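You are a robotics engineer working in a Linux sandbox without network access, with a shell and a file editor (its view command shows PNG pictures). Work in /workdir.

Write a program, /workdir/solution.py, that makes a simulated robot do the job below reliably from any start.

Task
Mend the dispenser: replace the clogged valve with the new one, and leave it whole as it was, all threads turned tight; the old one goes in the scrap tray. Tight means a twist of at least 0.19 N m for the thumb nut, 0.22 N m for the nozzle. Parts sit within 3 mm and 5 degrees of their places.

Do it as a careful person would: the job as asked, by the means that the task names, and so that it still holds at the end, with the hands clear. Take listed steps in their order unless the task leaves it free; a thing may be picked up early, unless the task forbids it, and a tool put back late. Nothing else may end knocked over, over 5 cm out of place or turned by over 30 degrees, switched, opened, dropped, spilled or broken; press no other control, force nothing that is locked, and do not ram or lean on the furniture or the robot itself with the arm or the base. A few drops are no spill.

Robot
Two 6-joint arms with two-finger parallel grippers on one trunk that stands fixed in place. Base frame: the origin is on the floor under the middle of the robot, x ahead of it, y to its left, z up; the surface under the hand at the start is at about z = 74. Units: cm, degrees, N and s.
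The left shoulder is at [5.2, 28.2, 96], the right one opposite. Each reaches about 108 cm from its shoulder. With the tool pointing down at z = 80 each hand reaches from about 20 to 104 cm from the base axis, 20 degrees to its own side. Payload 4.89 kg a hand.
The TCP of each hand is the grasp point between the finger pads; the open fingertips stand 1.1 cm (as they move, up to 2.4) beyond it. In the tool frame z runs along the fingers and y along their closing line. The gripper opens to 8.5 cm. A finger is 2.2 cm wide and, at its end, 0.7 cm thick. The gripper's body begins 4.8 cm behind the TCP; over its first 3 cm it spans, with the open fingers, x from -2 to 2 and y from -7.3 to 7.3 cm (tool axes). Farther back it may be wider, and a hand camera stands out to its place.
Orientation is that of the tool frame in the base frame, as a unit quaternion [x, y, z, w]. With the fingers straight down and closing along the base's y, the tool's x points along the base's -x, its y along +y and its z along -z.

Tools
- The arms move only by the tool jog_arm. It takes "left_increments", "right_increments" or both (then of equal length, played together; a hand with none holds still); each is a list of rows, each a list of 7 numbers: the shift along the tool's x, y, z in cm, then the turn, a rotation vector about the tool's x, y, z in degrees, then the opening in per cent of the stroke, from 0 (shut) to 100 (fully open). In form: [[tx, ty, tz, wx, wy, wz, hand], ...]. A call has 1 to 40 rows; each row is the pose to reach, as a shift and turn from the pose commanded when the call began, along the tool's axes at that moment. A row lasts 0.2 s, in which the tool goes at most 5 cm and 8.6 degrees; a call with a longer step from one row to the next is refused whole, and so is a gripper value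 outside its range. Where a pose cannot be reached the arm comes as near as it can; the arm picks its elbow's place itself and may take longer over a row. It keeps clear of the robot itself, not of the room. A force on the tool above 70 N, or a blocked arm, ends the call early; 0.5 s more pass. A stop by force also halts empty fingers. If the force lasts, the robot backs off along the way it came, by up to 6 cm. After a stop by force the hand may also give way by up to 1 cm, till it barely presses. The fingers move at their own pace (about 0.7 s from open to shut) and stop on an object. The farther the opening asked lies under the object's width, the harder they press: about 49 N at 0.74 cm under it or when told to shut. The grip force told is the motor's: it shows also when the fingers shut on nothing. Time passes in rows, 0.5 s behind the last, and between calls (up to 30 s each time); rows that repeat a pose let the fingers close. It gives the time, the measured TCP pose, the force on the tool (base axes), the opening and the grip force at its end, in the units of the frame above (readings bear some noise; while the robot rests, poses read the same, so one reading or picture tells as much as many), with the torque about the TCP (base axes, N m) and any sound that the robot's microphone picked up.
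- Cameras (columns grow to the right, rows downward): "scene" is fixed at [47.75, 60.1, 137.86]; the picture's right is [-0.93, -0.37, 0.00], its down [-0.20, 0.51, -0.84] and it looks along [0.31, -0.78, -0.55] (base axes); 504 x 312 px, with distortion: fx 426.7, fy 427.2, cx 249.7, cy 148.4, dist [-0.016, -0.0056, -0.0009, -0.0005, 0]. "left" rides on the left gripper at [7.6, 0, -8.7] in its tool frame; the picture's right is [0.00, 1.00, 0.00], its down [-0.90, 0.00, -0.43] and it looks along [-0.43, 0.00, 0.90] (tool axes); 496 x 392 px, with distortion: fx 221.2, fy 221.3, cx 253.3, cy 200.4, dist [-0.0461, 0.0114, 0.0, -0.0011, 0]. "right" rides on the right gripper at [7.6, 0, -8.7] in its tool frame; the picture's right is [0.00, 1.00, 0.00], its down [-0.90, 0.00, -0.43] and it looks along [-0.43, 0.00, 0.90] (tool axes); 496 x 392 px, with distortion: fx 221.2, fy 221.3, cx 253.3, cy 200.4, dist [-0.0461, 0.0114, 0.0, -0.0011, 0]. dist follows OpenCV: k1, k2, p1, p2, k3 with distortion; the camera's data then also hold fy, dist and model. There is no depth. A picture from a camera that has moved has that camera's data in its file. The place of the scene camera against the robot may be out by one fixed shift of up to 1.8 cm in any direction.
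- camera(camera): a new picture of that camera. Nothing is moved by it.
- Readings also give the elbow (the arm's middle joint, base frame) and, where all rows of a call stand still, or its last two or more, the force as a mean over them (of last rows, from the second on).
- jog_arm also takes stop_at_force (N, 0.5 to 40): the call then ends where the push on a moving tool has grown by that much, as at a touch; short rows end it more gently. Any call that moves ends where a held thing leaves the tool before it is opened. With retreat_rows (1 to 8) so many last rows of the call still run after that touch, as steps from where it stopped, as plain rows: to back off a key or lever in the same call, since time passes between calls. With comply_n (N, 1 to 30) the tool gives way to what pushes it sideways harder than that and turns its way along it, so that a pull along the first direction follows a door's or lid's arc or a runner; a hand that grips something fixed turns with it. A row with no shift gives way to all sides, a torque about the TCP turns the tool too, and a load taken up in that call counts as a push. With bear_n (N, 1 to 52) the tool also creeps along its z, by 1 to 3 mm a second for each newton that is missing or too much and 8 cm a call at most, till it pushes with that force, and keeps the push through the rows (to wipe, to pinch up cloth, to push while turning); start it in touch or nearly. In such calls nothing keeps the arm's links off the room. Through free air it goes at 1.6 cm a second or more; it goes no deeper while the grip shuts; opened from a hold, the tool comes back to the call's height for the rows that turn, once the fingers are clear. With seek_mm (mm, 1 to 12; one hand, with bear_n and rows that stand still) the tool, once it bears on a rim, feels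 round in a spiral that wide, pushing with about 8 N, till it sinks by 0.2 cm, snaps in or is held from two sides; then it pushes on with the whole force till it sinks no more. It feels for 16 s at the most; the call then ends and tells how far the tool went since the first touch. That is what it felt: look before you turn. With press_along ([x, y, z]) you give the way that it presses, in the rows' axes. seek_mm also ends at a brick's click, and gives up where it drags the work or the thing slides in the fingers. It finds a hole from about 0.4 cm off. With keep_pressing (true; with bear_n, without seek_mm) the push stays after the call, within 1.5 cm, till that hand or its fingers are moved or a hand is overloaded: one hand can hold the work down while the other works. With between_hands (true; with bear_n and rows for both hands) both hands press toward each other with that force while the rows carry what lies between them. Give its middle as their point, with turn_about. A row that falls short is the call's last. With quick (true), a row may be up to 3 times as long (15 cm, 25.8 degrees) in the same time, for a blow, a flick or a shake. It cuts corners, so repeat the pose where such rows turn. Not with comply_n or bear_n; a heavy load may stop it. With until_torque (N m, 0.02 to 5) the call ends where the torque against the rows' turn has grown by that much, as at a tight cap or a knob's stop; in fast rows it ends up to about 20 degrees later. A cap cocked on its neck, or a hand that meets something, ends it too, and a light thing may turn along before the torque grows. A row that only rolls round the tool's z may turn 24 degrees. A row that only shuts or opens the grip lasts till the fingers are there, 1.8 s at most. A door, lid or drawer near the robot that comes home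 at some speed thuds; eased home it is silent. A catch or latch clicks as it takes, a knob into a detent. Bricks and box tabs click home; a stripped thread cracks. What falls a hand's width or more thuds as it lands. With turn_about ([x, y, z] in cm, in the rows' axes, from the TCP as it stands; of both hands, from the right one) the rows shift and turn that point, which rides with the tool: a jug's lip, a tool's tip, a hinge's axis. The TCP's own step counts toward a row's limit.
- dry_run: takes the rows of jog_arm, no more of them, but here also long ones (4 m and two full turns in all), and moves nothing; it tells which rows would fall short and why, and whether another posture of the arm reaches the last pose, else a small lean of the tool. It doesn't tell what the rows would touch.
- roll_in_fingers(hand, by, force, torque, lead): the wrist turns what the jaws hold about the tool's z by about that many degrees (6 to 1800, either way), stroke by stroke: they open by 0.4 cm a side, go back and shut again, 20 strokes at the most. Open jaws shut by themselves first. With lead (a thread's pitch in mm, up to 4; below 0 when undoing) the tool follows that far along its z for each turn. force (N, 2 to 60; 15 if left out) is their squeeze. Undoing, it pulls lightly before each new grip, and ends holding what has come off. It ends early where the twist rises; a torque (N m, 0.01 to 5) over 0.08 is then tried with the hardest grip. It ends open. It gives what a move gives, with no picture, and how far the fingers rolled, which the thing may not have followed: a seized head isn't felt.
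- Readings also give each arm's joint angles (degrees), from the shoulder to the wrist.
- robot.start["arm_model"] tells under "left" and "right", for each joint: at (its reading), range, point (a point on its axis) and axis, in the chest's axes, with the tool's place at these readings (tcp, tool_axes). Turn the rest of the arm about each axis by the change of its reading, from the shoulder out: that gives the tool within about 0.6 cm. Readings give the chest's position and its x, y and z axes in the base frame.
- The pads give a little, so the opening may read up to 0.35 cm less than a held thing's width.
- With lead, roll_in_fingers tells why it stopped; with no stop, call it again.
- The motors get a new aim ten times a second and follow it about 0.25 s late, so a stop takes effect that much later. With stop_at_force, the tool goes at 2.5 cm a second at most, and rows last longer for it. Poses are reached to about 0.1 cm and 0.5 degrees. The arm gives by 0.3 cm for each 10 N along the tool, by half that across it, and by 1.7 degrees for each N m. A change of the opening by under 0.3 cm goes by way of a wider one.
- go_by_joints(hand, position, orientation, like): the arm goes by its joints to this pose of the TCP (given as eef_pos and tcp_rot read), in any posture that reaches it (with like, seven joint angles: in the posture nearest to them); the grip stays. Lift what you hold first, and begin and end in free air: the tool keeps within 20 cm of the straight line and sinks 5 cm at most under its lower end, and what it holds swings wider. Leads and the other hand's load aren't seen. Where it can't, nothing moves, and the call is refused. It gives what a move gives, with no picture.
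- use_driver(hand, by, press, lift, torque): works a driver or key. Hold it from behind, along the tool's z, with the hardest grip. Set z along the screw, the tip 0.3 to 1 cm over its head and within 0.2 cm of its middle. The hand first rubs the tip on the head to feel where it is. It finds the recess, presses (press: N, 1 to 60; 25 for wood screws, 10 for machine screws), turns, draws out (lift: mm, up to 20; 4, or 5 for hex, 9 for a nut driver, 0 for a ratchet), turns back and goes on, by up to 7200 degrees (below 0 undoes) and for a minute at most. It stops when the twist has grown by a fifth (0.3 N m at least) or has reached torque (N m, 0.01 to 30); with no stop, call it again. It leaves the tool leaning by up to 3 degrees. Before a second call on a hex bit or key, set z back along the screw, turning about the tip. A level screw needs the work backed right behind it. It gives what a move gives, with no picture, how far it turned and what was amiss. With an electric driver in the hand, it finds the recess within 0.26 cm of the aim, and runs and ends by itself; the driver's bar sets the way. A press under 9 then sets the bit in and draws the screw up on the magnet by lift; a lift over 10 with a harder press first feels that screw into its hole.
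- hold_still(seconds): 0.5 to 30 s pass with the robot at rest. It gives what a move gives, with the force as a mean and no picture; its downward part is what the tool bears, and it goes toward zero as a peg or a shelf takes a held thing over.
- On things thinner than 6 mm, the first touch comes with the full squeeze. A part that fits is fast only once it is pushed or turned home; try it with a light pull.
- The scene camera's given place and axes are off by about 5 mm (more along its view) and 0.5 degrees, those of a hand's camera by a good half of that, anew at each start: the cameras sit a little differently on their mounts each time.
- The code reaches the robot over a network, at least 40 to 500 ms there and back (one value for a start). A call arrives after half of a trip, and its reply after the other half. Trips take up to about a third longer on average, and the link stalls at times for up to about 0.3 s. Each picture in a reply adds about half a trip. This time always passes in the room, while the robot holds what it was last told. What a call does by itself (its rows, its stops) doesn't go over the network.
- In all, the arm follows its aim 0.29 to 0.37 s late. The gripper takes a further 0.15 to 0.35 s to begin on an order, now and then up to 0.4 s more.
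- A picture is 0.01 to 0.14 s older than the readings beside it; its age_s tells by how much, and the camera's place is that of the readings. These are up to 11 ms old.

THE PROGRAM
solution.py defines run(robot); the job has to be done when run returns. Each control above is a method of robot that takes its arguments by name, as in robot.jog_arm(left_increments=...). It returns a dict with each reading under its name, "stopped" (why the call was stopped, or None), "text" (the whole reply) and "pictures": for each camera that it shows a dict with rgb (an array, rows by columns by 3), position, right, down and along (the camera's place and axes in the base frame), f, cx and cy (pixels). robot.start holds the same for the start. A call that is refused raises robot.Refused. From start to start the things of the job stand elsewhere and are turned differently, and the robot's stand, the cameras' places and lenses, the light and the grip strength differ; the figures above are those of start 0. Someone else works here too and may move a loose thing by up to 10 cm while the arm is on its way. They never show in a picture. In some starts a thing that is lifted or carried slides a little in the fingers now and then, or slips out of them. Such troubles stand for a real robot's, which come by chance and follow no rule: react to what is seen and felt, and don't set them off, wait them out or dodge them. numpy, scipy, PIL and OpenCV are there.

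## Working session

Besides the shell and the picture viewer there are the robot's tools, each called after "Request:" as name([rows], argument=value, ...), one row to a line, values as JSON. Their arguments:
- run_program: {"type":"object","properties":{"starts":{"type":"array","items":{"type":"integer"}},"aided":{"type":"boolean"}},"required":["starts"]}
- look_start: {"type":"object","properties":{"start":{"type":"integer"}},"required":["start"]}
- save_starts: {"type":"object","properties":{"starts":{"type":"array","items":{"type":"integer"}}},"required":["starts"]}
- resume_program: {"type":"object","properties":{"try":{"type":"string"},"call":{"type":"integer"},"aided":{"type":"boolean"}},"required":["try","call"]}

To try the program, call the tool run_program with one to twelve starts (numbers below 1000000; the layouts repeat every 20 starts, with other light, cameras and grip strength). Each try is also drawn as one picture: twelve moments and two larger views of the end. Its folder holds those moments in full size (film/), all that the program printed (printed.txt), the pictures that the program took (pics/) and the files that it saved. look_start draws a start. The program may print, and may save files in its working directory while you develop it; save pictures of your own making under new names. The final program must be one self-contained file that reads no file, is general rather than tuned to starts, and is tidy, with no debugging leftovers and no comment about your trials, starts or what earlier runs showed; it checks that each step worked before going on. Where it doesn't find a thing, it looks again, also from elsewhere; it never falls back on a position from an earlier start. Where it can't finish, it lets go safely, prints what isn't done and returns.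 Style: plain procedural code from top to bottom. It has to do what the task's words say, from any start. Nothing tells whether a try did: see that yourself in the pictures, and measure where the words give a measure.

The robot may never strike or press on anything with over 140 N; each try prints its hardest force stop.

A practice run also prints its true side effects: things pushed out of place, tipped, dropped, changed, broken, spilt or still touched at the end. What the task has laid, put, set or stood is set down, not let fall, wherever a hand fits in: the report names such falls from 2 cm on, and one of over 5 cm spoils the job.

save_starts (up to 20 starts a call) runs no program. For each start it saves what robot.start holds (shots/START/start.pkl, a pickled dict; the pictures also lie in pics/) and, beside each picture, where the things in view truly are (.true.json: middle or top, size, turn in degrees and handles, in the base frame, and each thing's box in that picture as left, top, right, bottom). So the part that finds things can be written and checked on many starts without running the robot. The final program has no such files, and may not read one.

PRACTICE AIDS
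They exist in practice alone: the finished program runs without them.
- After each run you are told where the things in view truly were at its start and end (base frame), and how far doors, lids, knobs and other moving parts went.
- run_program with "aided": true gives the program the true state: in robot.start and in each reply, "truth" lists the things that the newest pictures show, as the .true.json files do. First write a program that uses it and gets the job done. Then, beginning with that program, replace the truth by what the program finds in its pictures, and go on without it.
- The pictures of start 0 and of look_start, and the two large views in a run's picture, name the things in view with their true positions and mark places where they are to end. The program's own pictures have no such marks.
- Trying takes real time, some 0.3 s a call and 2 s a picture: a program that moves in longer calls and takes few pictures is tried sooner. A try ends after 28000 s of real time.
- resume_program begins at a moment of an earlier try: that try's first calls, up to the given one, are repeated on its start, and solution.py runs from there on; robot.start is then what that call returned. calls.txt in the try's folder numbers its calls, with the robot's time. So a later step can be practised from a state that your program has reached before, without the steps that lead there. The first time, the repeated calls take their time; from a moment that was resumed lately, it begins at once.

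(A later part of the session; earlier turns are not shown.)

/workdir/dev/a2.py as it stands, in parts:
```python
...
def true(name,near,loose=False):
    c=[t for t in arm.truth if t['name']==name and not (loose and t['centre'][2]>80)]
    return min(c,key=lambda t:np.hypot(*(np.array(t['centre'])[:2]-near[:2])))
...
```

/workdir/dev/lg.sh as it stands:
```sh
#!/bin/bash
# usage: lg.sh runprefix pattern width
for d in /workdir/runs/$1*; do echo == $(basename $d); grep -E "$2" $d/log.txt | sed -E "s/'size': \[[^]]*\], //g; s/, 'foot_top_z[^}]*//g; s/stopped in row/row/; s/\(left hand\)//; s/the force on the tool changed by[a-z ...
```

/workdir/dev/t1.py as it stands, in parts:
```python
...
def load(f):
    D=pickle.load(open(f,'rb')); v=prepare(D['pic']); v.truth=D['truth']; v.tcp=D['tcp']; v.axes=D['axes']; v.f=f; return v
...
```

View /tmp/m.png

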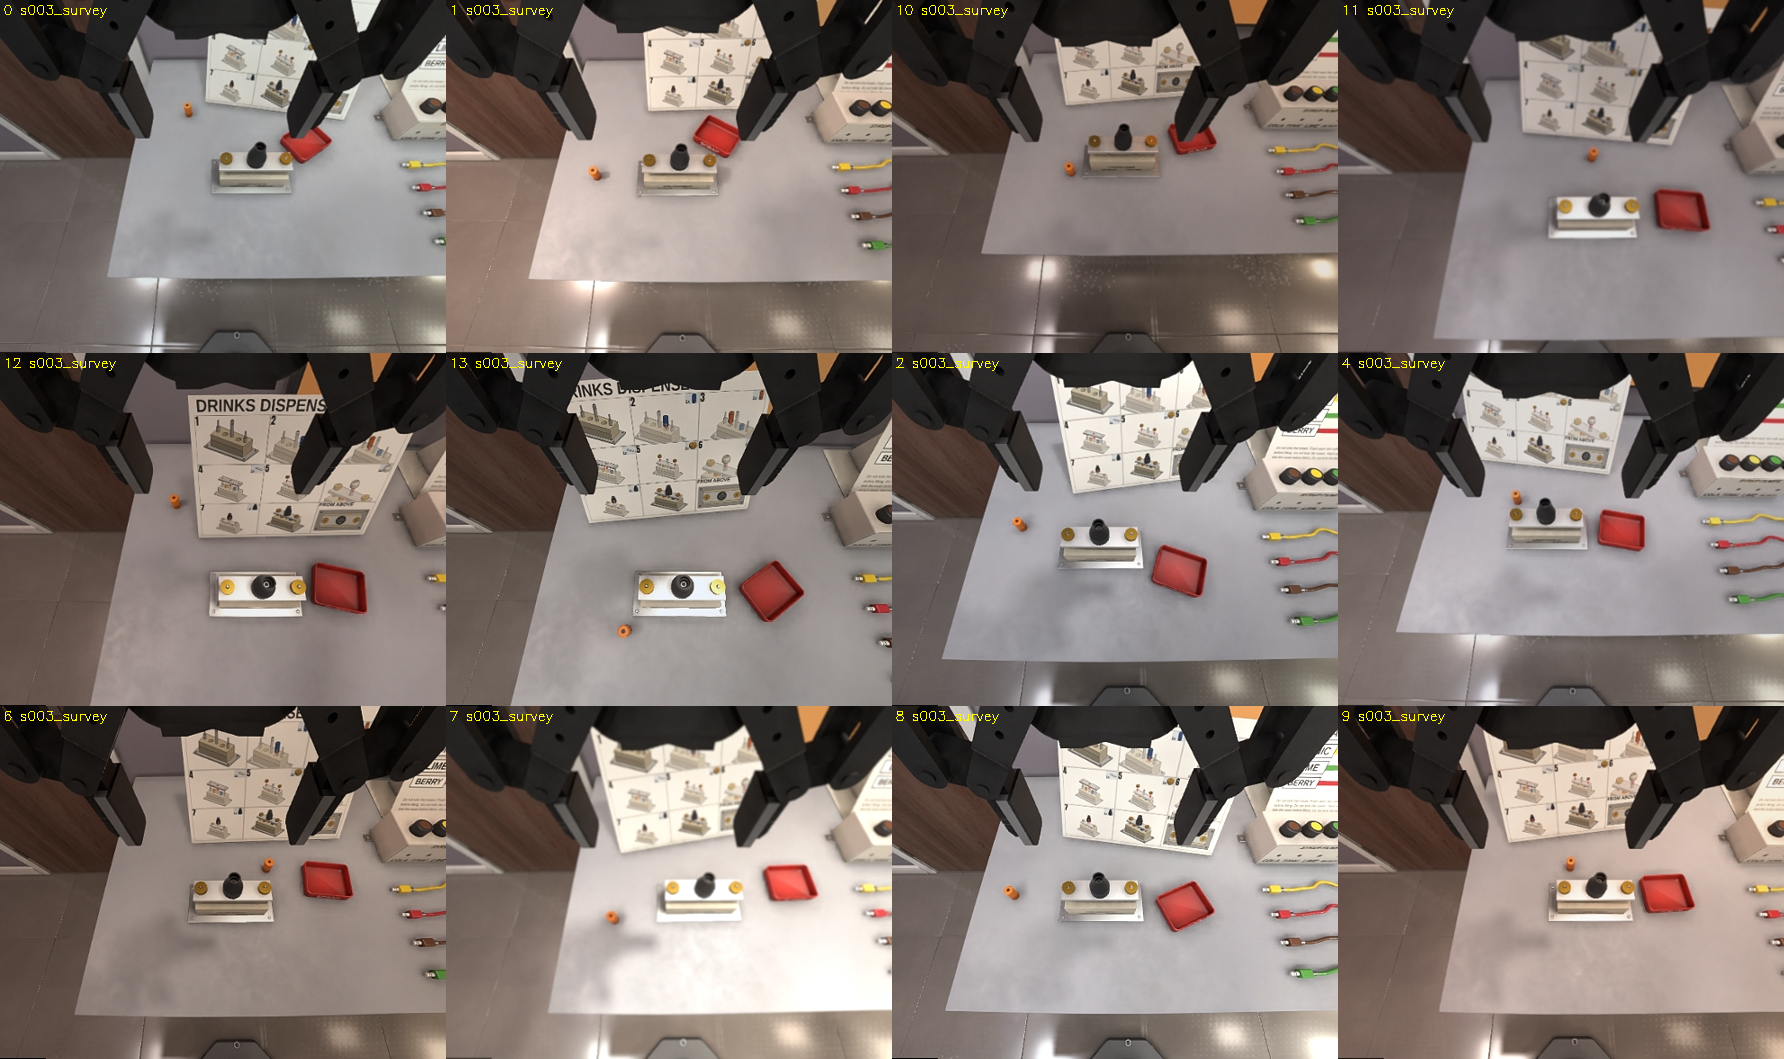

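```bash
cd /workdir; python3 - <<'E'
import json,glob,numpy as np
for s in range(20):
    T={}
    for f in glob.glob(f'shots/{s}/pics/*.true.json'):
        for t in json.load(open(f))['things']: T.setdefault(t['name'],t)
    D=np.array(T['nozzle']['centre'][:2])
    def rel(n): return (np.array(T[n]['centre'][:2])-D).round(1).tolist() if n in T else None
    print(s,D,T['clamp plate']['yaw'],'valve',rel('new valve'),'tray',rel('scrap tray'),T['scrap tray']['yaw'],'leaf',rel('leaflet'),T.get('leaflet',{}).get('yaw'),T.get('leaflet',{}).get('size'),T.get('leaflet',{}).get('tilt'), [k for k in T if k not in ('new valve','clamp plate','thumb nut','nozzle','scrap','scrap tray','leaflet') and 'plug' not in k])
E
sed -n 1,75p runs/014_start1/log.txt | cut -c1-210
```

```text
0 [73.  0.] -90.0 valve [20.3, 17.1] tray [9.8, -15.6] -55.0 leaf None None None None []
1 right 3.4 [ 56.25  24.85 105.29] y0 e [ 0.   -0.01  0.  ] F [-0.9, 0.7, -0.6] Tz 0.01 g 8.52 0.0   
2 move 6.0 [ 59.93   8.04 112.05] y0 e [-0.07  0.04  0.05] F [0.7, 0.5, -0.3] Tz 0.0 g 8.52 0.0   
4 move 8.5 [ 73.11   4.94 103.9 ] y0 e [ 0.11 -0.06 -0.1 ] F [0.0, -0.1, -0.5] Tz 0.0 g 8.52 0.1   
6 move 10.8 [73.01  7.99 94.08] y0 e [ 0.01 -0.01  0.08] F [-0.5, 0.2, 0.5] Tz 0.02 g 8.52 0.1   
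8 move 13.2 [73.06  8.02 93.99] y-90 e [ 0.06  0.02 -0.03] F [-0.4, -0.1, 0.3] Tz -0.01 g 8.52 0.1   
10 move 15.6 [73.    8.03 93.99] y-180 e [-0.02  0.03 -0.02] F [0.1, -0.5, -1.1] Tz 0.01 g 8.52 0.0   
12 move 19.7 [73.    8.01 93.99] y90 e [-0.01 -0.   -0.02] F [-0.1, -0.5, -0.2] Tz -0.01 g 8.52 0.1   
14 move 22.0 [72.98  7.96 94.01] y0 e [-0.03 -0.05  0.01] F [-0.3, -0.4, 0.2] Tz 0.02 g 8.52 0.1   
15 move 23.8 [72.97  4.95 92.94] y0 e [-0.03 -0.05 -0.06] F [0.0, -0.1, 0.4] Tz 0.0 g 8.52 0.1   
17 move 27.1 [72.91  5.03 93.  ] y-185 e [-0.08  0.04  0.02] F [-0.1, -0.1, 0.7] Tz -0.02 g 5.45 0.0   
18 move 28.9 [73.01  5.09 88.49] y-185 e [ 0.01  0.09 -0.01] F [-0.2, -0.3, 0.0] Tz 0.03 g 5.45 0.1   
19 press 32.1 [73.03  4.95 84.99] y-185 e [ 0.03 -0.05 -0.01] F [-0.1, 0.2, 0.2] Tz 0.0 g 5.45 0.1   
20 regrip 35.4 [73.03  4.98 85.02] y-185 e [ 0.02 -0.    0.02] F [-1.3, 2.4, 1.7] Tz 0.06 g 3.95 38.2   
21 stroke 39.1 [73.02  4.99 85.19] y147 e [0.01 0.   0.05] F [1.3, 1.3, -0.1] Tz -0.01 g 3.95 38.5   
22 pull 41.0 [73.02  4.98 85.19] y147 e [ 0.01 -0.   -0.25] F [-0.2, 1.1, -7.3] Tz -0.02 g 3.95 38.2   
23 regrip 48.4 [73.02  5.   85.22] y-185 e [0.01 0.01 0.08] F [-1.3, -1.9, -0.2] Tz -0.04 g 3.95 38.2   
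24 stroke 52.2 [73.01  4.98 85.35] y147 e [ 0.   -0.    0.07] F [-1.6, 0.4, 3.1] Tz -0.06 g 3.95 38.6   
25 pull 54.0 [73.01  4.98 85.35] y147 e [ 0.   -0.   -0.23] F [0.5, 0.5, -6.1] Tz 0.04 g 3.95 38.0   
26 regrip 61.2 [73.03  4.99 85.3 ] y-185 e [0.02 0.   0.02] F [0.5, 0.4, 1.1] Tz -0.02 g 3.95 37.9   
27 stroke 65.0 [73.    4.97 85.47] y147 e [-0.01 -0.02  0.06] F [-0.2, -0.4, 0.2] Tz -0.01 g 3.95 38.1   
28 pull 66.7 [73.    4.95 85.7 ] y147 e [-0.01 -0.04 -0.01] F [0.1, -0.2, -0.1] Tz 0.03 g 3.95 37.6   
29 fingers 68.1 [73.    4.95 85.69] y147 e [-0.01 -0.04 -0.02] F [0.4, 0.1, -0.6] Tz 0.01 g 3.95 37.9   INHAND nozzle [-0.03 -0.04 -0.31] tilt 0 yaw 39
30 lift 70.9 [72.98  5.01 89.47] y147 e [-0.03  0.02 -0.03] F [-0.4, -0.7, 0.6] Tz 0.03 g 3.95 37.9   INHAND nozzle [ 0.02 -0.   -0.33] tilt 0 yaw 39
31 lift 72.7 [73.    4.99 93.04] y147 e [-0.01  0.    0.04] F [-0.7, 1.1, -0.4] Tz 0.03 g 3.95 37.6   INHAND nozzle [-0.01 -0.01 -0.26] tilt 0 yaw 39
33 move 75.6 [73.04  5.06 93.01] y0 e [ 0.03  0.07 -0.  ] F [1.0, 0.1, 0.2] Tz -0.01 g 3.95 37.9   INHAND nozzle [ 0.04 -0.06 -0.29] tilt 0 yaw 39
34 move 78.4 [59.   -9.01 93.02] y0 e [ 0.   -0.01  0.02] F [-0.6, 0.6, -0.1] Tz 0.02 g 3.95 37.9   INHAND nozzle [ 0.    0.01 -0.28] tilt 0 yaw 39
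36 move 80.9 [58.97 -9.   78.13] y0 e [-0.03  0.    0.03] F [-0.8, -0.6, 0.0] Tz 0.01 g 3.95 38.2   INHAND nozzle [-0.03  0.   -0.37] tilt 0 yaw 39
37 press 83.1 [58.98 -9.09 76.57] y0 e [-0.02 -0.09 -0.  ] F [-0.2, -0.7, 0.0] Tz -0.03 g 3.95 38.5 stopped in row 8 (left hand): the force on the tool changed by as much as w  INHAND nozzle [-0.02 -0.01 -0.33]
38 fingers 84.9 [58.98 -9.09 76.58] y0 e [-0.02 -0.09  0.01] F [-0.8, 0.1, 0.3] Tz -0.01 g 5.64 0.1   
39 move 87.5 [59.11 -8.97 93.02] y0 e [0.11 0.03 0.02] F [-0.8, 0.4, 0.3] Tz -0.04 g 5.64 0.0   
40 fingers 89.0 [59.1  -8.98 93.  ] y0 e [ 0.07  0.01 -0.01] F [0.1, 1.2, 0.7] Tz -0.04 g 8.51 0.0   
   LAID {'name': 'nozzle', 'centre': [59.0, -9.1, 76.9], 'size': [4.0, 4.0, 5.8], 'yaw': 39.0, 'tilt': 0, 'foot_top_z': [74.0, 79.8]}
42 move 92.0 [72.93  4.94 92.96] y0 e [-0.07 -0.06 -0.04] F [-0.4, 0.0, 0.4] Tz 0.01 g 8.51 0.0   
44 move 93.9 [73.01  4.99 89.97] y0 e [ 0.01 -0.01 -0.03] F [0.1, -0.6, -0.7] Tz 0.02 g 4.24 0.1   
45 press 98.1 [72.96  5.   84.96] y0 e [-0.04  0.   -0.04] F [0.0, 0.2, 0.2] Tz -0.02 g 4.24 0.0   
46 fingers 100.1 [72.97  5.01 84.97] y0 e [-0.02  0.01 -0.02] F [-0.7, 0.9, -0.6] Tz -0.01 g 2.79 39.0   
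47 fingers 101.5 [72.97  5.01 84.97] y0 e [-0.02  0.01 -0.02] F [0.2, 0.0, -0.1] Tz -0.01 g 2.79 39.2   INHAND diffuser [-0.03 -0.02  1.57] tilt 0 yaw -90
48 lift 104.7 [72.99  5.04 89.54] y0 e [0.   0.04 0.04] F [0.2, -0.4, 0.1] Tz 0.02 g 2.79 39.0   INHAND diffuser [-0.01 -0.05  1.64] tilt 0 yaw -90
49 lift 106.5 [73.01  4.93 93.06] y0 e [ 0.02 -0.07  0.06] F [-1.0, 0.1, 0.2] Tz 0.02 g 2.79 39.1   INHAND diffuser [-0.09 -0.04  1.56] tilt 0 yaw -90
51 move 109.4 [58.96 -1.98 92.94] y0 e [-0.04  0.02 -0.06] F [-1.0, -0.8, -0.4] Tz -0.01 g 2.79 39.2   INHAND diffuser [-0.04 -0.03  1.64] tilt 0 yaw -90
53 move 111.9 [58.95 -1.99 78.01] y0 e [-0.05  0.01 -0.09] F [0.1, 0.5, 0.5] Tz 0.0 g 2.79 38.6   INHAND diffuser [-0.05 -0.02  1.61] tilt 0 yaw -90
54 press 114.2 [59.08 -2.01 76.58] y0 e [ 0.09 -0.01  0.  ] F [-0.3, -0.3, 0.6] Tz 0.03 g 2.79 39.1 stopped in row 8 (left hand): the force on the tool changed by as much as w  INHAND diffuser [-0.02  0.01  1.5
55 fingers 116.0 [59.08 -2.   76.58] y0 e [ 0.09 -0.    0.  ] F [0.4, 0.1, 0.0] Tz 0.03 g 4.41 0.1   
56 move 118.6 [59.06 -1.93 92.9 ] y0 e [ 0.06  0.07 -0.1 ] F [0.0, -0.4, 0.0] Tz -0.02 g 4.41 0.0   
57 fingers 120.6 [59.06 -1.94 92.9 ] y0 e [ 0.04  0.04 -0.07] F [-1.2, -0.4, 0.5] Tz 0.02 g 8.52 0.0   
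   LAID {'name': 'diffuser', 'centre': [59.1, -2.0, 74.9], 'size': [2.8, 2.8, 1.9], 'yaw': -90.0, 'tilt': 0, 'foot_top_z': [74.0, 75.9]}
59 move 123.5 [73.04 11.46 93.03] y0 e [0.04 0.06 0.03] F [-0.3, -0.4, 0.1] Tz -0.01 g 8.52 0.1   
61 move 126.7 [73.04 11.43 93.05] y-180 e [0.03 0.01 0.04] F [-0.4, 1.1, -0.3] Tz 0.02 g 4.04 0.1   
62 move 128.5 [72.97 11.35 88.64] y-180 e [-0.03 -0.05  0.04] F [0.5, 0.4, -0.2] Tz 0.01 g 4.04 0.1   
63 press 131.7 [73.07 11.38 85.1 ] y-180 e [ 0.07 -0.02 -0.  ] F [0.0, 0.0, 0.4] Tz -0.02 g 4.04 0.0   
64 regrip 134.2 [73.08 11.4  85.12] y-180 e [0.06 0.01 0.02] F [0.5, -1.8, -0.5] Tz -0.04 g 2.58 38.9   
65 stroke 138.0 [73.02 11.39 85.21] y152 e [-0.   -0.    0.02] F [-1.0, -2.9, -0.6] Tz -0.02 g 2.58 38.8   
66 pull 139.9 [73.02 11.39 85.21] y152 e [-0.   -0.   -0.28] F [3.7, -3.3, -7.4] Tz 0.0 g 2.58 38.7   
67 regrip 147.3 [72.96 11.4  85.22] y-180 e [-0.06  0.01  0.03] F [0.1, 0.2, 0.8] Tz 0.03 g 2.58 38.4   
68 stroke 151.1 [72.96 11.41 85.27] y152 e [-0.06  0.02 -0.01] F [-0.3, -0.6, 0.2] Tz -0.04 g 2.58 37.7   
69 pull 152.8 [72.97 11.4  85.27] y152 e [-0.05  0.01 -0.31] F [-3.0, 0.5, -6.2] Tz 0.01 g 2.58 38.0   
70 regrip 160.1 [72.99 11.4  85.29] y-180 e [-0.03  0.01  0.01] F [-0.5, -1.1, 0.0] Tz 0.01 g 2.58 37.6   
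71 stroke 163.8 [73.02 11.4  85.41] y152 e [-0.    0.01  0.03] F [0.1, -1.0, 0.0] Tz -0.03 g 2.58 38.0   
72 pull 165.6 [73.02 11.4  85.42] y152 e [-0.    0.01 -0.26] F [0.5, 0.4, -6.3] Tz 0.0 g 2.58 38.6   
73 regrip 173.4 [72.94 11.4  85.38] y-180 e [-0.08  0.01  0.  ] F [0.0, 0.2, -0.3] Tz -0.02 g 2.58 38.0   
74 stroke 177.2 [72.94 11.41 85.46] y152 e [-0.08  0.02 -0.01] F [-4.3, 1.2, 0.2] Tz -0.05 g 2.58 37.3   
75 pull 179.0 [72.94 11.41 85.46] y152 e [-0.08  0.02 -0.31] F [-2.4, 0.1, -6.8] Tz 0.03 g 2.58 38.0   
76 regrip 186.4 [72.96 11.37 85.46] y-180 e [-0.06 -0.02 -0.01] F [0.2, -0.4, 0.7] Tz -0.04 g 2.58 37.7   
77 stroke 190.2 [72.96 11.41 85.57] y152 e [-0.06  0.02  0.01] F [-0.5, -0.7, 0.6] Tz -0.03 g 2.58 38.6   
78 pull 192.0 [72.96 11.41 85.57] y152 e [-0.06  0.02 -0.29] F [-0.8, -0.5, -7.9] Tz -0.02 g 2.58 38.1   
79 regrip 199.6 [73.02 11.39 85.52] y-180 e [-0.   -0.   -0.04] F [-0.2, 0.2, -0.5] Tz -0.05 g 2.58 37.4   
80 stroke 203.4 [73.02 11.4  85.62] y152 e [-0.    0.01 -0.03] F [0.2, -0.7, 0.4] Tz -0.04 g 2.58 37.7   
81 pull 205.1 [73.02 11.4  85.63] y152 e [-0.    0.01 -0.32] F [-0.6, 0.0, -6.2] Tz -0.02 g 2.58 37.8   
82 regrip 212.3 [73.01 11.4  85.69] y-180 e [-0.01  0.01  0.04] F [0.6, 0.0, -0.8] Tz -0.04 g 2.51 30.2   
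83 stroke 216.1 [73.   11.44 85.74] y152 e [-0.02  0.05 -0.  ] F [0.0, -0.7, -0.4] Tz 0.01 g 2.51 30.6   
84 pull 217.9 [73.   11.43 86.03] y152 e [-0.02  0.04 -0.01] F [0.2, 0.8, -1.1] Tz -0.02 g 2.51 30.7   
85 fingers 219.3 [72.99 11.44 86.01] y152 e [-0.03  0.05 -0.03] F [-0.7, 0.1, 0.6] Tz 0.01 g 2.51 38.2   INHAND thumb nut [0.03 0.03 2.01] tilt 0 yaw -77
86 lift 220.8 [73.   11.42 87.54] y152 e [-0.02  0.03 -0.  ] F [1.3, -0.2, -0.1] Tz 0.01 g 2.51 38.1   INHAND thumb nut [0.01 0.01 1.94] tilt 0 yaw -77
87 lift 222.6 [72.99 11.42 93.02] y152 e [-0.03  0.03  0.02] F [0.3, 0.3, 0.0] Tz -0.02 g 2.51 38.2   INHAND thumb nut [0.02 0.01 2.02] tilt 0 yaw -77
89 move 225.6 [73.01 11.42 93.04] y0 e [-0.    0.02  0.03] F [-0.2, 0.3, -0.4] Tz 0.0 g 2.51 38.2   INHAND thumb nut [ 0.01 -0.02  2.04] tilt 0 yaw -77Traceback (most recent call last):
  File "<stdin>", line 8, in <module>
KeyError: 'scrap tray'
```

```bash
cd /workdir; python3 - <<'E'
import json,glob,numpy as np,pickle
for s in range(20):
    T={}
    for f in glob.glob(f'shots/{s}/pics/*.true.json'):
        for t in json.load(open(f))['things']: T.setdefault(t['name'],t)
    for f in glob.glob(f'runs/014_start{s}/s00*.pkl'):
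        for t in pickle.load(open(f,'rb'))['truth']: T.setdefault(t['name'],t)
    D=np.array(T['nozzle']['centre'][:2])
    def rel(n): return (np.array(T[n]['centre'][:2])-D).round(1).tolist() if n in T else None
    print(s,D,'valve',rel('new valve'),'tray',rel('scrap tray'),T.get('scrap tray',{}).get('yaw'),'leaf',rel('leaflet'),T.get('leaflet',{}).get('yaw'),T.get('leaflet',{}).get('size'),T.get('leaflet',{}).get('tilt'), [k for k in T if k not in ('new valve','clamp plate','thumb nut','nozzle','scrap','scrap tray','leaflet') and 'plug' not in k])
E
dev/lg.sh 014 'LOST|LIES|TOPPLED|MOVED|MISSED|BUMP' 220; python3 - <<'E'
import cv2,pickle
p=pickle.load(open('/workdir/runs/014_start13/s003_survey.pkl','rb'))['pic']['rgb'][::-1,::-1,::-1]
cv2.imwrite('/tmp/m.png',cv2.resize(p[:200,100:360].copy(),None,fx=4,fy=4,interpolation=cv2.INTER_CUBIC))
E
```

```text
0 [73.  0.] valve [20.3, 17.1] tray [9.8, -15.6] -55.0 leaf [31.1, -10.0] -99.0 [42.0, 19.3, 26.5] 0 []
1 [73.  5.] valve [0.2, 20.3] tray [12.1, -11.3] -124.0 leaf [32.3, -12.4] -88.0 [42.0, 19.3, 26.5] 0 []
2 [68. 10.] valve [5.7, 20.2] tray [-5.6, -17.9] -110.0 leaf [28.9, -11.1] -81.0 [42.0, 19.3, 26.5] 0 []
3 [73.  0.] valve [-0.5, 14.6] tray None None leaf None None None None []
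4 [73. 10.] valve [9.0, 8.3] tray [0.1, -18.5] 80.0 leaf [30.9, 1.7] -98.0 [42.0, 19.3, 26.5] 0 ['water valve', 'clogged valve']
5 [78. 10.] valve [9.0, 14.2] tray None None leaf None None None None []
6 [68.  5.] valve [9.2, -9.7] tray [5.3, -24.1] -96.0 leaf [27.7, -10.3] -88.0 [42.0, 19.3, 26.5] 0 []
7 [68.  0.] valve [-4.4, 19.9] tray [4.5, -23.5] -88.0 leaf [27.6, 1.3] -79.0 [42.0, 19.3, 26.5] 0 []
8 [68. 10.] valve [1.6, 21.9] tray [-1.4, -19.7] -66.0 leaf [26.0, -10.7] -99.0 [42.0, 19.3, 26.5] 0 []
9 [68.  0.] valve [9.4, 4.5] tray [1.8, -18.6] -87.0 leaf [29.9, 2.3] -81.0 [42.0, 19.3, 26.5] 0 []
10 [78.  5.] valve [-3.6, 13.0] tray [7.0, -19.7] -78.0 leaf [31.4, -3.2] -84.0 [42.0, 19.3, 26.5] 0 []
11 [63.  0.] valve [15.6, -1.2] tray [1.2, -20.9] -96.0 leaf [31.6, -4.2] -96.0 [42.0, 19.3, 26.5] 0 []
12 [58.  0.] valve [22.6, 19.5] tray [1.0, -18.3] -103.0 leaf [23.3, -7.8] -88.0 [42.0, 19.3, 26.5] 0 []
13 [58.  5.] valve [-7.6, 11.0] tray [0.5, -20.1] -57.0 leaf [28.9, 3.0] -84.0 [42.0, 19.3, 26.5] 0 ['water valve', 'clogged valve']
14 [63.  0.] valve [11.8, -12.2] tray [3.5, -25.0] -108.0 leaf None None None None []
15 [58.  5.] valve [7.1, 15.6] tray [-0.2, -22.3] -90.0 leaf [26.0, -10.4] -81.0 [42.0, 19.3, 26.5] 0 []
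16 [63. -5.] valve [9.9, 23.9] tray [8.9, -24.5] -97.0 leaf None None None None []
17 [68.  5.] valve [8.9, 15.8] tray [-1.9, -20.9] -102.0 leaf None None None None []
18 [73. 15.] valve [-0.7, -14.6] tray None None leaf None None None None []
19 [68. 10.] valve [10.3, 8.2] tray [3.4, -19.1] -152.0 leaf None None None None []
== 014_start0
 LOST thumb nut
 LIES {'thumb nut', [60.4, 6.7, 75.3], 'yaw': -105.0, 'tilt': 90}
 LIES [{'thumb nut', [58.9, 0.0, 74.7], 'yaw': -73.0, 'tilt': 0}, {'thumb nut', [60.4, 6.7, 75.3], 'yaw': -105.0, 'tilt': 90}]
 TOPPLED {'thumb nut', [60.4, 6.7, 75.3], 'yaw': -105.0, 'tilt': 90}
== 014_start1
== 014_start10
 LOST thumb nut
 LIES {'thumb nut', [78.0, -1.4, 83.7], 'yaw': 62.0, 'tilt': 0}
 LIES [{'thumb nut', [64.1, 5.1, 74.7], 'yaw': -77.0, 'tilt': 0}, {'thumb nut', [78.0, -1.4, 83.7], 'yaw': 62.0, 'tilt': 0}]
 MISSED
 MOVED thumb nut [64.1 5.1] {'thumb nut', [58.1, 12.7, 74.7], 'yaw': -58.0, 'tilt': 0}
== 014_start11
== 014_start12
 LOST clamp plate
 LIES {'clamp plate', [44.1, -26.9, 74.4], 'yaw': -93.0, 'tilt': 0}
 LIES [{'clamp plate', [44.1, -26.9, 74.4], 'yaw': -93.0, 'tilt': 0}]
== 014_start13
== 014_start2
 LOST thumb nut
 LIES {'thumb nut', [68.0, 3.6, 83.7], 'yaw': 70.0, 'tilt': 0}
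 LIES [{'thumb nut', [54.0, 9.9, 74.7], 'yaw': -80.0, 'tilt': 0}, {'thumb nut', [68.0, 3.6, 83.7], 'yaw': 70.0, 'tilt': 0}]
 LOST new valve
 LIES {'new valve', [73.8, 30.3, 76.1], 'yaw': -33.0, 'tilt': 0}
 LIES [{'new valve', [73.8, 30.3, 76.1], 'yaw': -33.0, 'tilt': 0}]
== 014_start4
 MOVED clamp plate [ 60. -16.9] {'clamp plate', [64.2, -21.0, 74.4], 'yaw': -90.0, 'tilt': 0}
== 014_start6
== 014_start7
== 014_start8
 LOST thumb nut
 LIES {'thumb nut', [54.0, 10.1, 74.7], 'yaw': -77.0, 'tilt': 0}
 LIES [{'thumb nut', [54.0, 10.1, 74.7], 'yaw': -77.0, 'tilt': 0}, {'thumb nut', [113.8, 60.7, 1.3], 'yaw': -179.0, 'tilt': 90}]
 MOVED thumb nut [54. 10.] {'thumb nut', [68.0, 16.4, 83.1], 'yaw': 51.0, 'tilt': 0}
 LOST thumb nut
 LIES {'thumb nut', [68.0, 16.4, 83.1], 'yaw': 51.0, 'tilt': 0}
 LIES [{'thumb nut', [68.0, 16.4, 83.1], 'yaw': 51.0, 'tilt': 0}, {'thumb nut', [113.8, 60.7, 1.3], 'yaw': -179.0, 'tilt': 90}]
 LOST thumb nut
 LIES {'thumb nut', [68.0, 16.4, 83.1], 'yaw': 51.0, 'tilt': 0}
 LIES [{'thumb nut', [68.0, 16.4, 83.1], 'yaw': 51.0, 'tilt': 0}, {'thumb nut', [113.8, 60.7, 1.3], 'yaw': -179.0, 'tilt': 90}]
 LOST thumb nut
 LIES {'thumb nut', [68.0, 16.4, 83.2], 'yaw': -169.0, 'tilt': 0}
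 LIES [{'thumb nut', [68.0, 16.4, 83.2], 'yaw': -169.0, 'tilt': 0}, {'thumb nut', [113.8, 60.7, 1.3], 'yaw': -179.0, 'tilt': 90}]
 LOST thumb nut
 LIES {'thumb nut', [68.0, 16.4, 83.2], 'yaw': -166.0, 'tilt': 0}
 LIES [{'thumb nut', [68.0, 16.4, 83.2], 'yaw': -166.0, 'tilt': 0}, {'thumb nut', [113.8, 60.7, 1.3], 'yaw': -179.0, 'tilt': 90}]
== 014_start9
 LOST clamp plate
 LIES {'clamp plate', [62.7, -13.4, 74.8], 'yaw': -85.0, 'tilt': 177}
 LIES [{'clamp plate', [62.7, -13.4, 74.8], 'yaw': -85.0, 'tilt': 177}]
 BUMP
 BUMP
 BUMP
 BUMP
```

```bash
cd /workdir; python3 - <<'E'
import pickle,json,numpy as np,cv2,glob
s=pickle.load(open('/workdir/shots/0/start.pkl','rb'))
m=s['arm_model']['left']
print(type(m)); print(json.dumps(m,default=lambda a:np.round(a,2).tolist())[:1800])
print({k:(v if k!='rgb' else 0) for k,v in s['pictures']['left'].items()})
ims=[]
for d,tag in (('0','survey'),('7','survey'),('12','nearnozzle'),('1','nearclampplate'),('2','tray'),('4','scrapped'),('10','scrapped'),('6','tray')):
    p=pickle.load(open(sorted(glob.glob(f'runs/014_start{d}/*{tag}.pkl'))[0],'rb'))['pic']
    im=p['rgb'][...,::-1].copy(); r,c=np.indices(im.shape[:2]); x=(c-p['cx'])/p['f']; y=(r-p['cy'])/p['f']
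    u=(y<.05) if tag=='tray' else (y<.13)|((abs(x)<.26)&(y<.56))
    e=cv2.morphologyEx(u.astype(np.uint8),cv2.MORPH_GRADIENT,np.ones((2,2)))>0; im[e]=(0,255,0); ims.append(im[::-1,::-1])
cv2.imwrite('/tmp/m.png',np.vstack([np.hstack(ims[:4]),np.hstack(ims[4:])]))
E
```

```text
<class 'dict'>
{"at": [3.33, 1.69, 0.0, 92.11, 93.82, 89.98, 3.36], "range": [[-170.0, 170.0], [-95.0, 112.0], [0.0, 0.0], [2.0, 164.0], [-66.0, 273.0], [-170.0, 170.0], [-175.0, 175.0]], "point": [[6.0, 42.0, 0.0], [5.2, 28.22, 0.0], [5.2, 28.22, 0.0], [7.21, 41.23, 42.48], [46.26, 38.95, 39.88], [45.52, 26.28, 39.88], [55.51, 25.69, 29.88]], "axis": [[0.0, 0.0, -1.0], [0.0581, 0.9983, 0.0], [0.0, 0.0, 0.0], [0.0581, 0.9983, 0.0], [-0.0581, -0.9983, 0.0], [0.9983, -0.0581, 0.0002], [-0.0002, 0.0003, 1.0]], "slides": [false, false, false, false, false, false, false], "tcp": [55.51, 25.69, 15.68], "tool_axes": [[-1.0, -0.0006, -0.0002], [-0.0006, 1.0, -0.0003], [0.0002, -0.0003, -1.0]]}
{'position': array([ 47.93,  25.65, 120.38]), 'right': array([-1.9e-03,  1.0e+00, -1.0e-04]), 'down': array([0.9032, 0.0017, 0.4293]), 'along': array([ 4.293e-01,  7.000e-04, -9.032e-01]), 'f': 221.2, 'cx': 253.3, 'cy': 200.4, 'fy': 221.3, 'dist': array([-0.0461,  0.0114,  0.    , -0.0011,  0.    ]), 'model': 'radial', 'age_s': 0.02, 'rgb': 0}
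```

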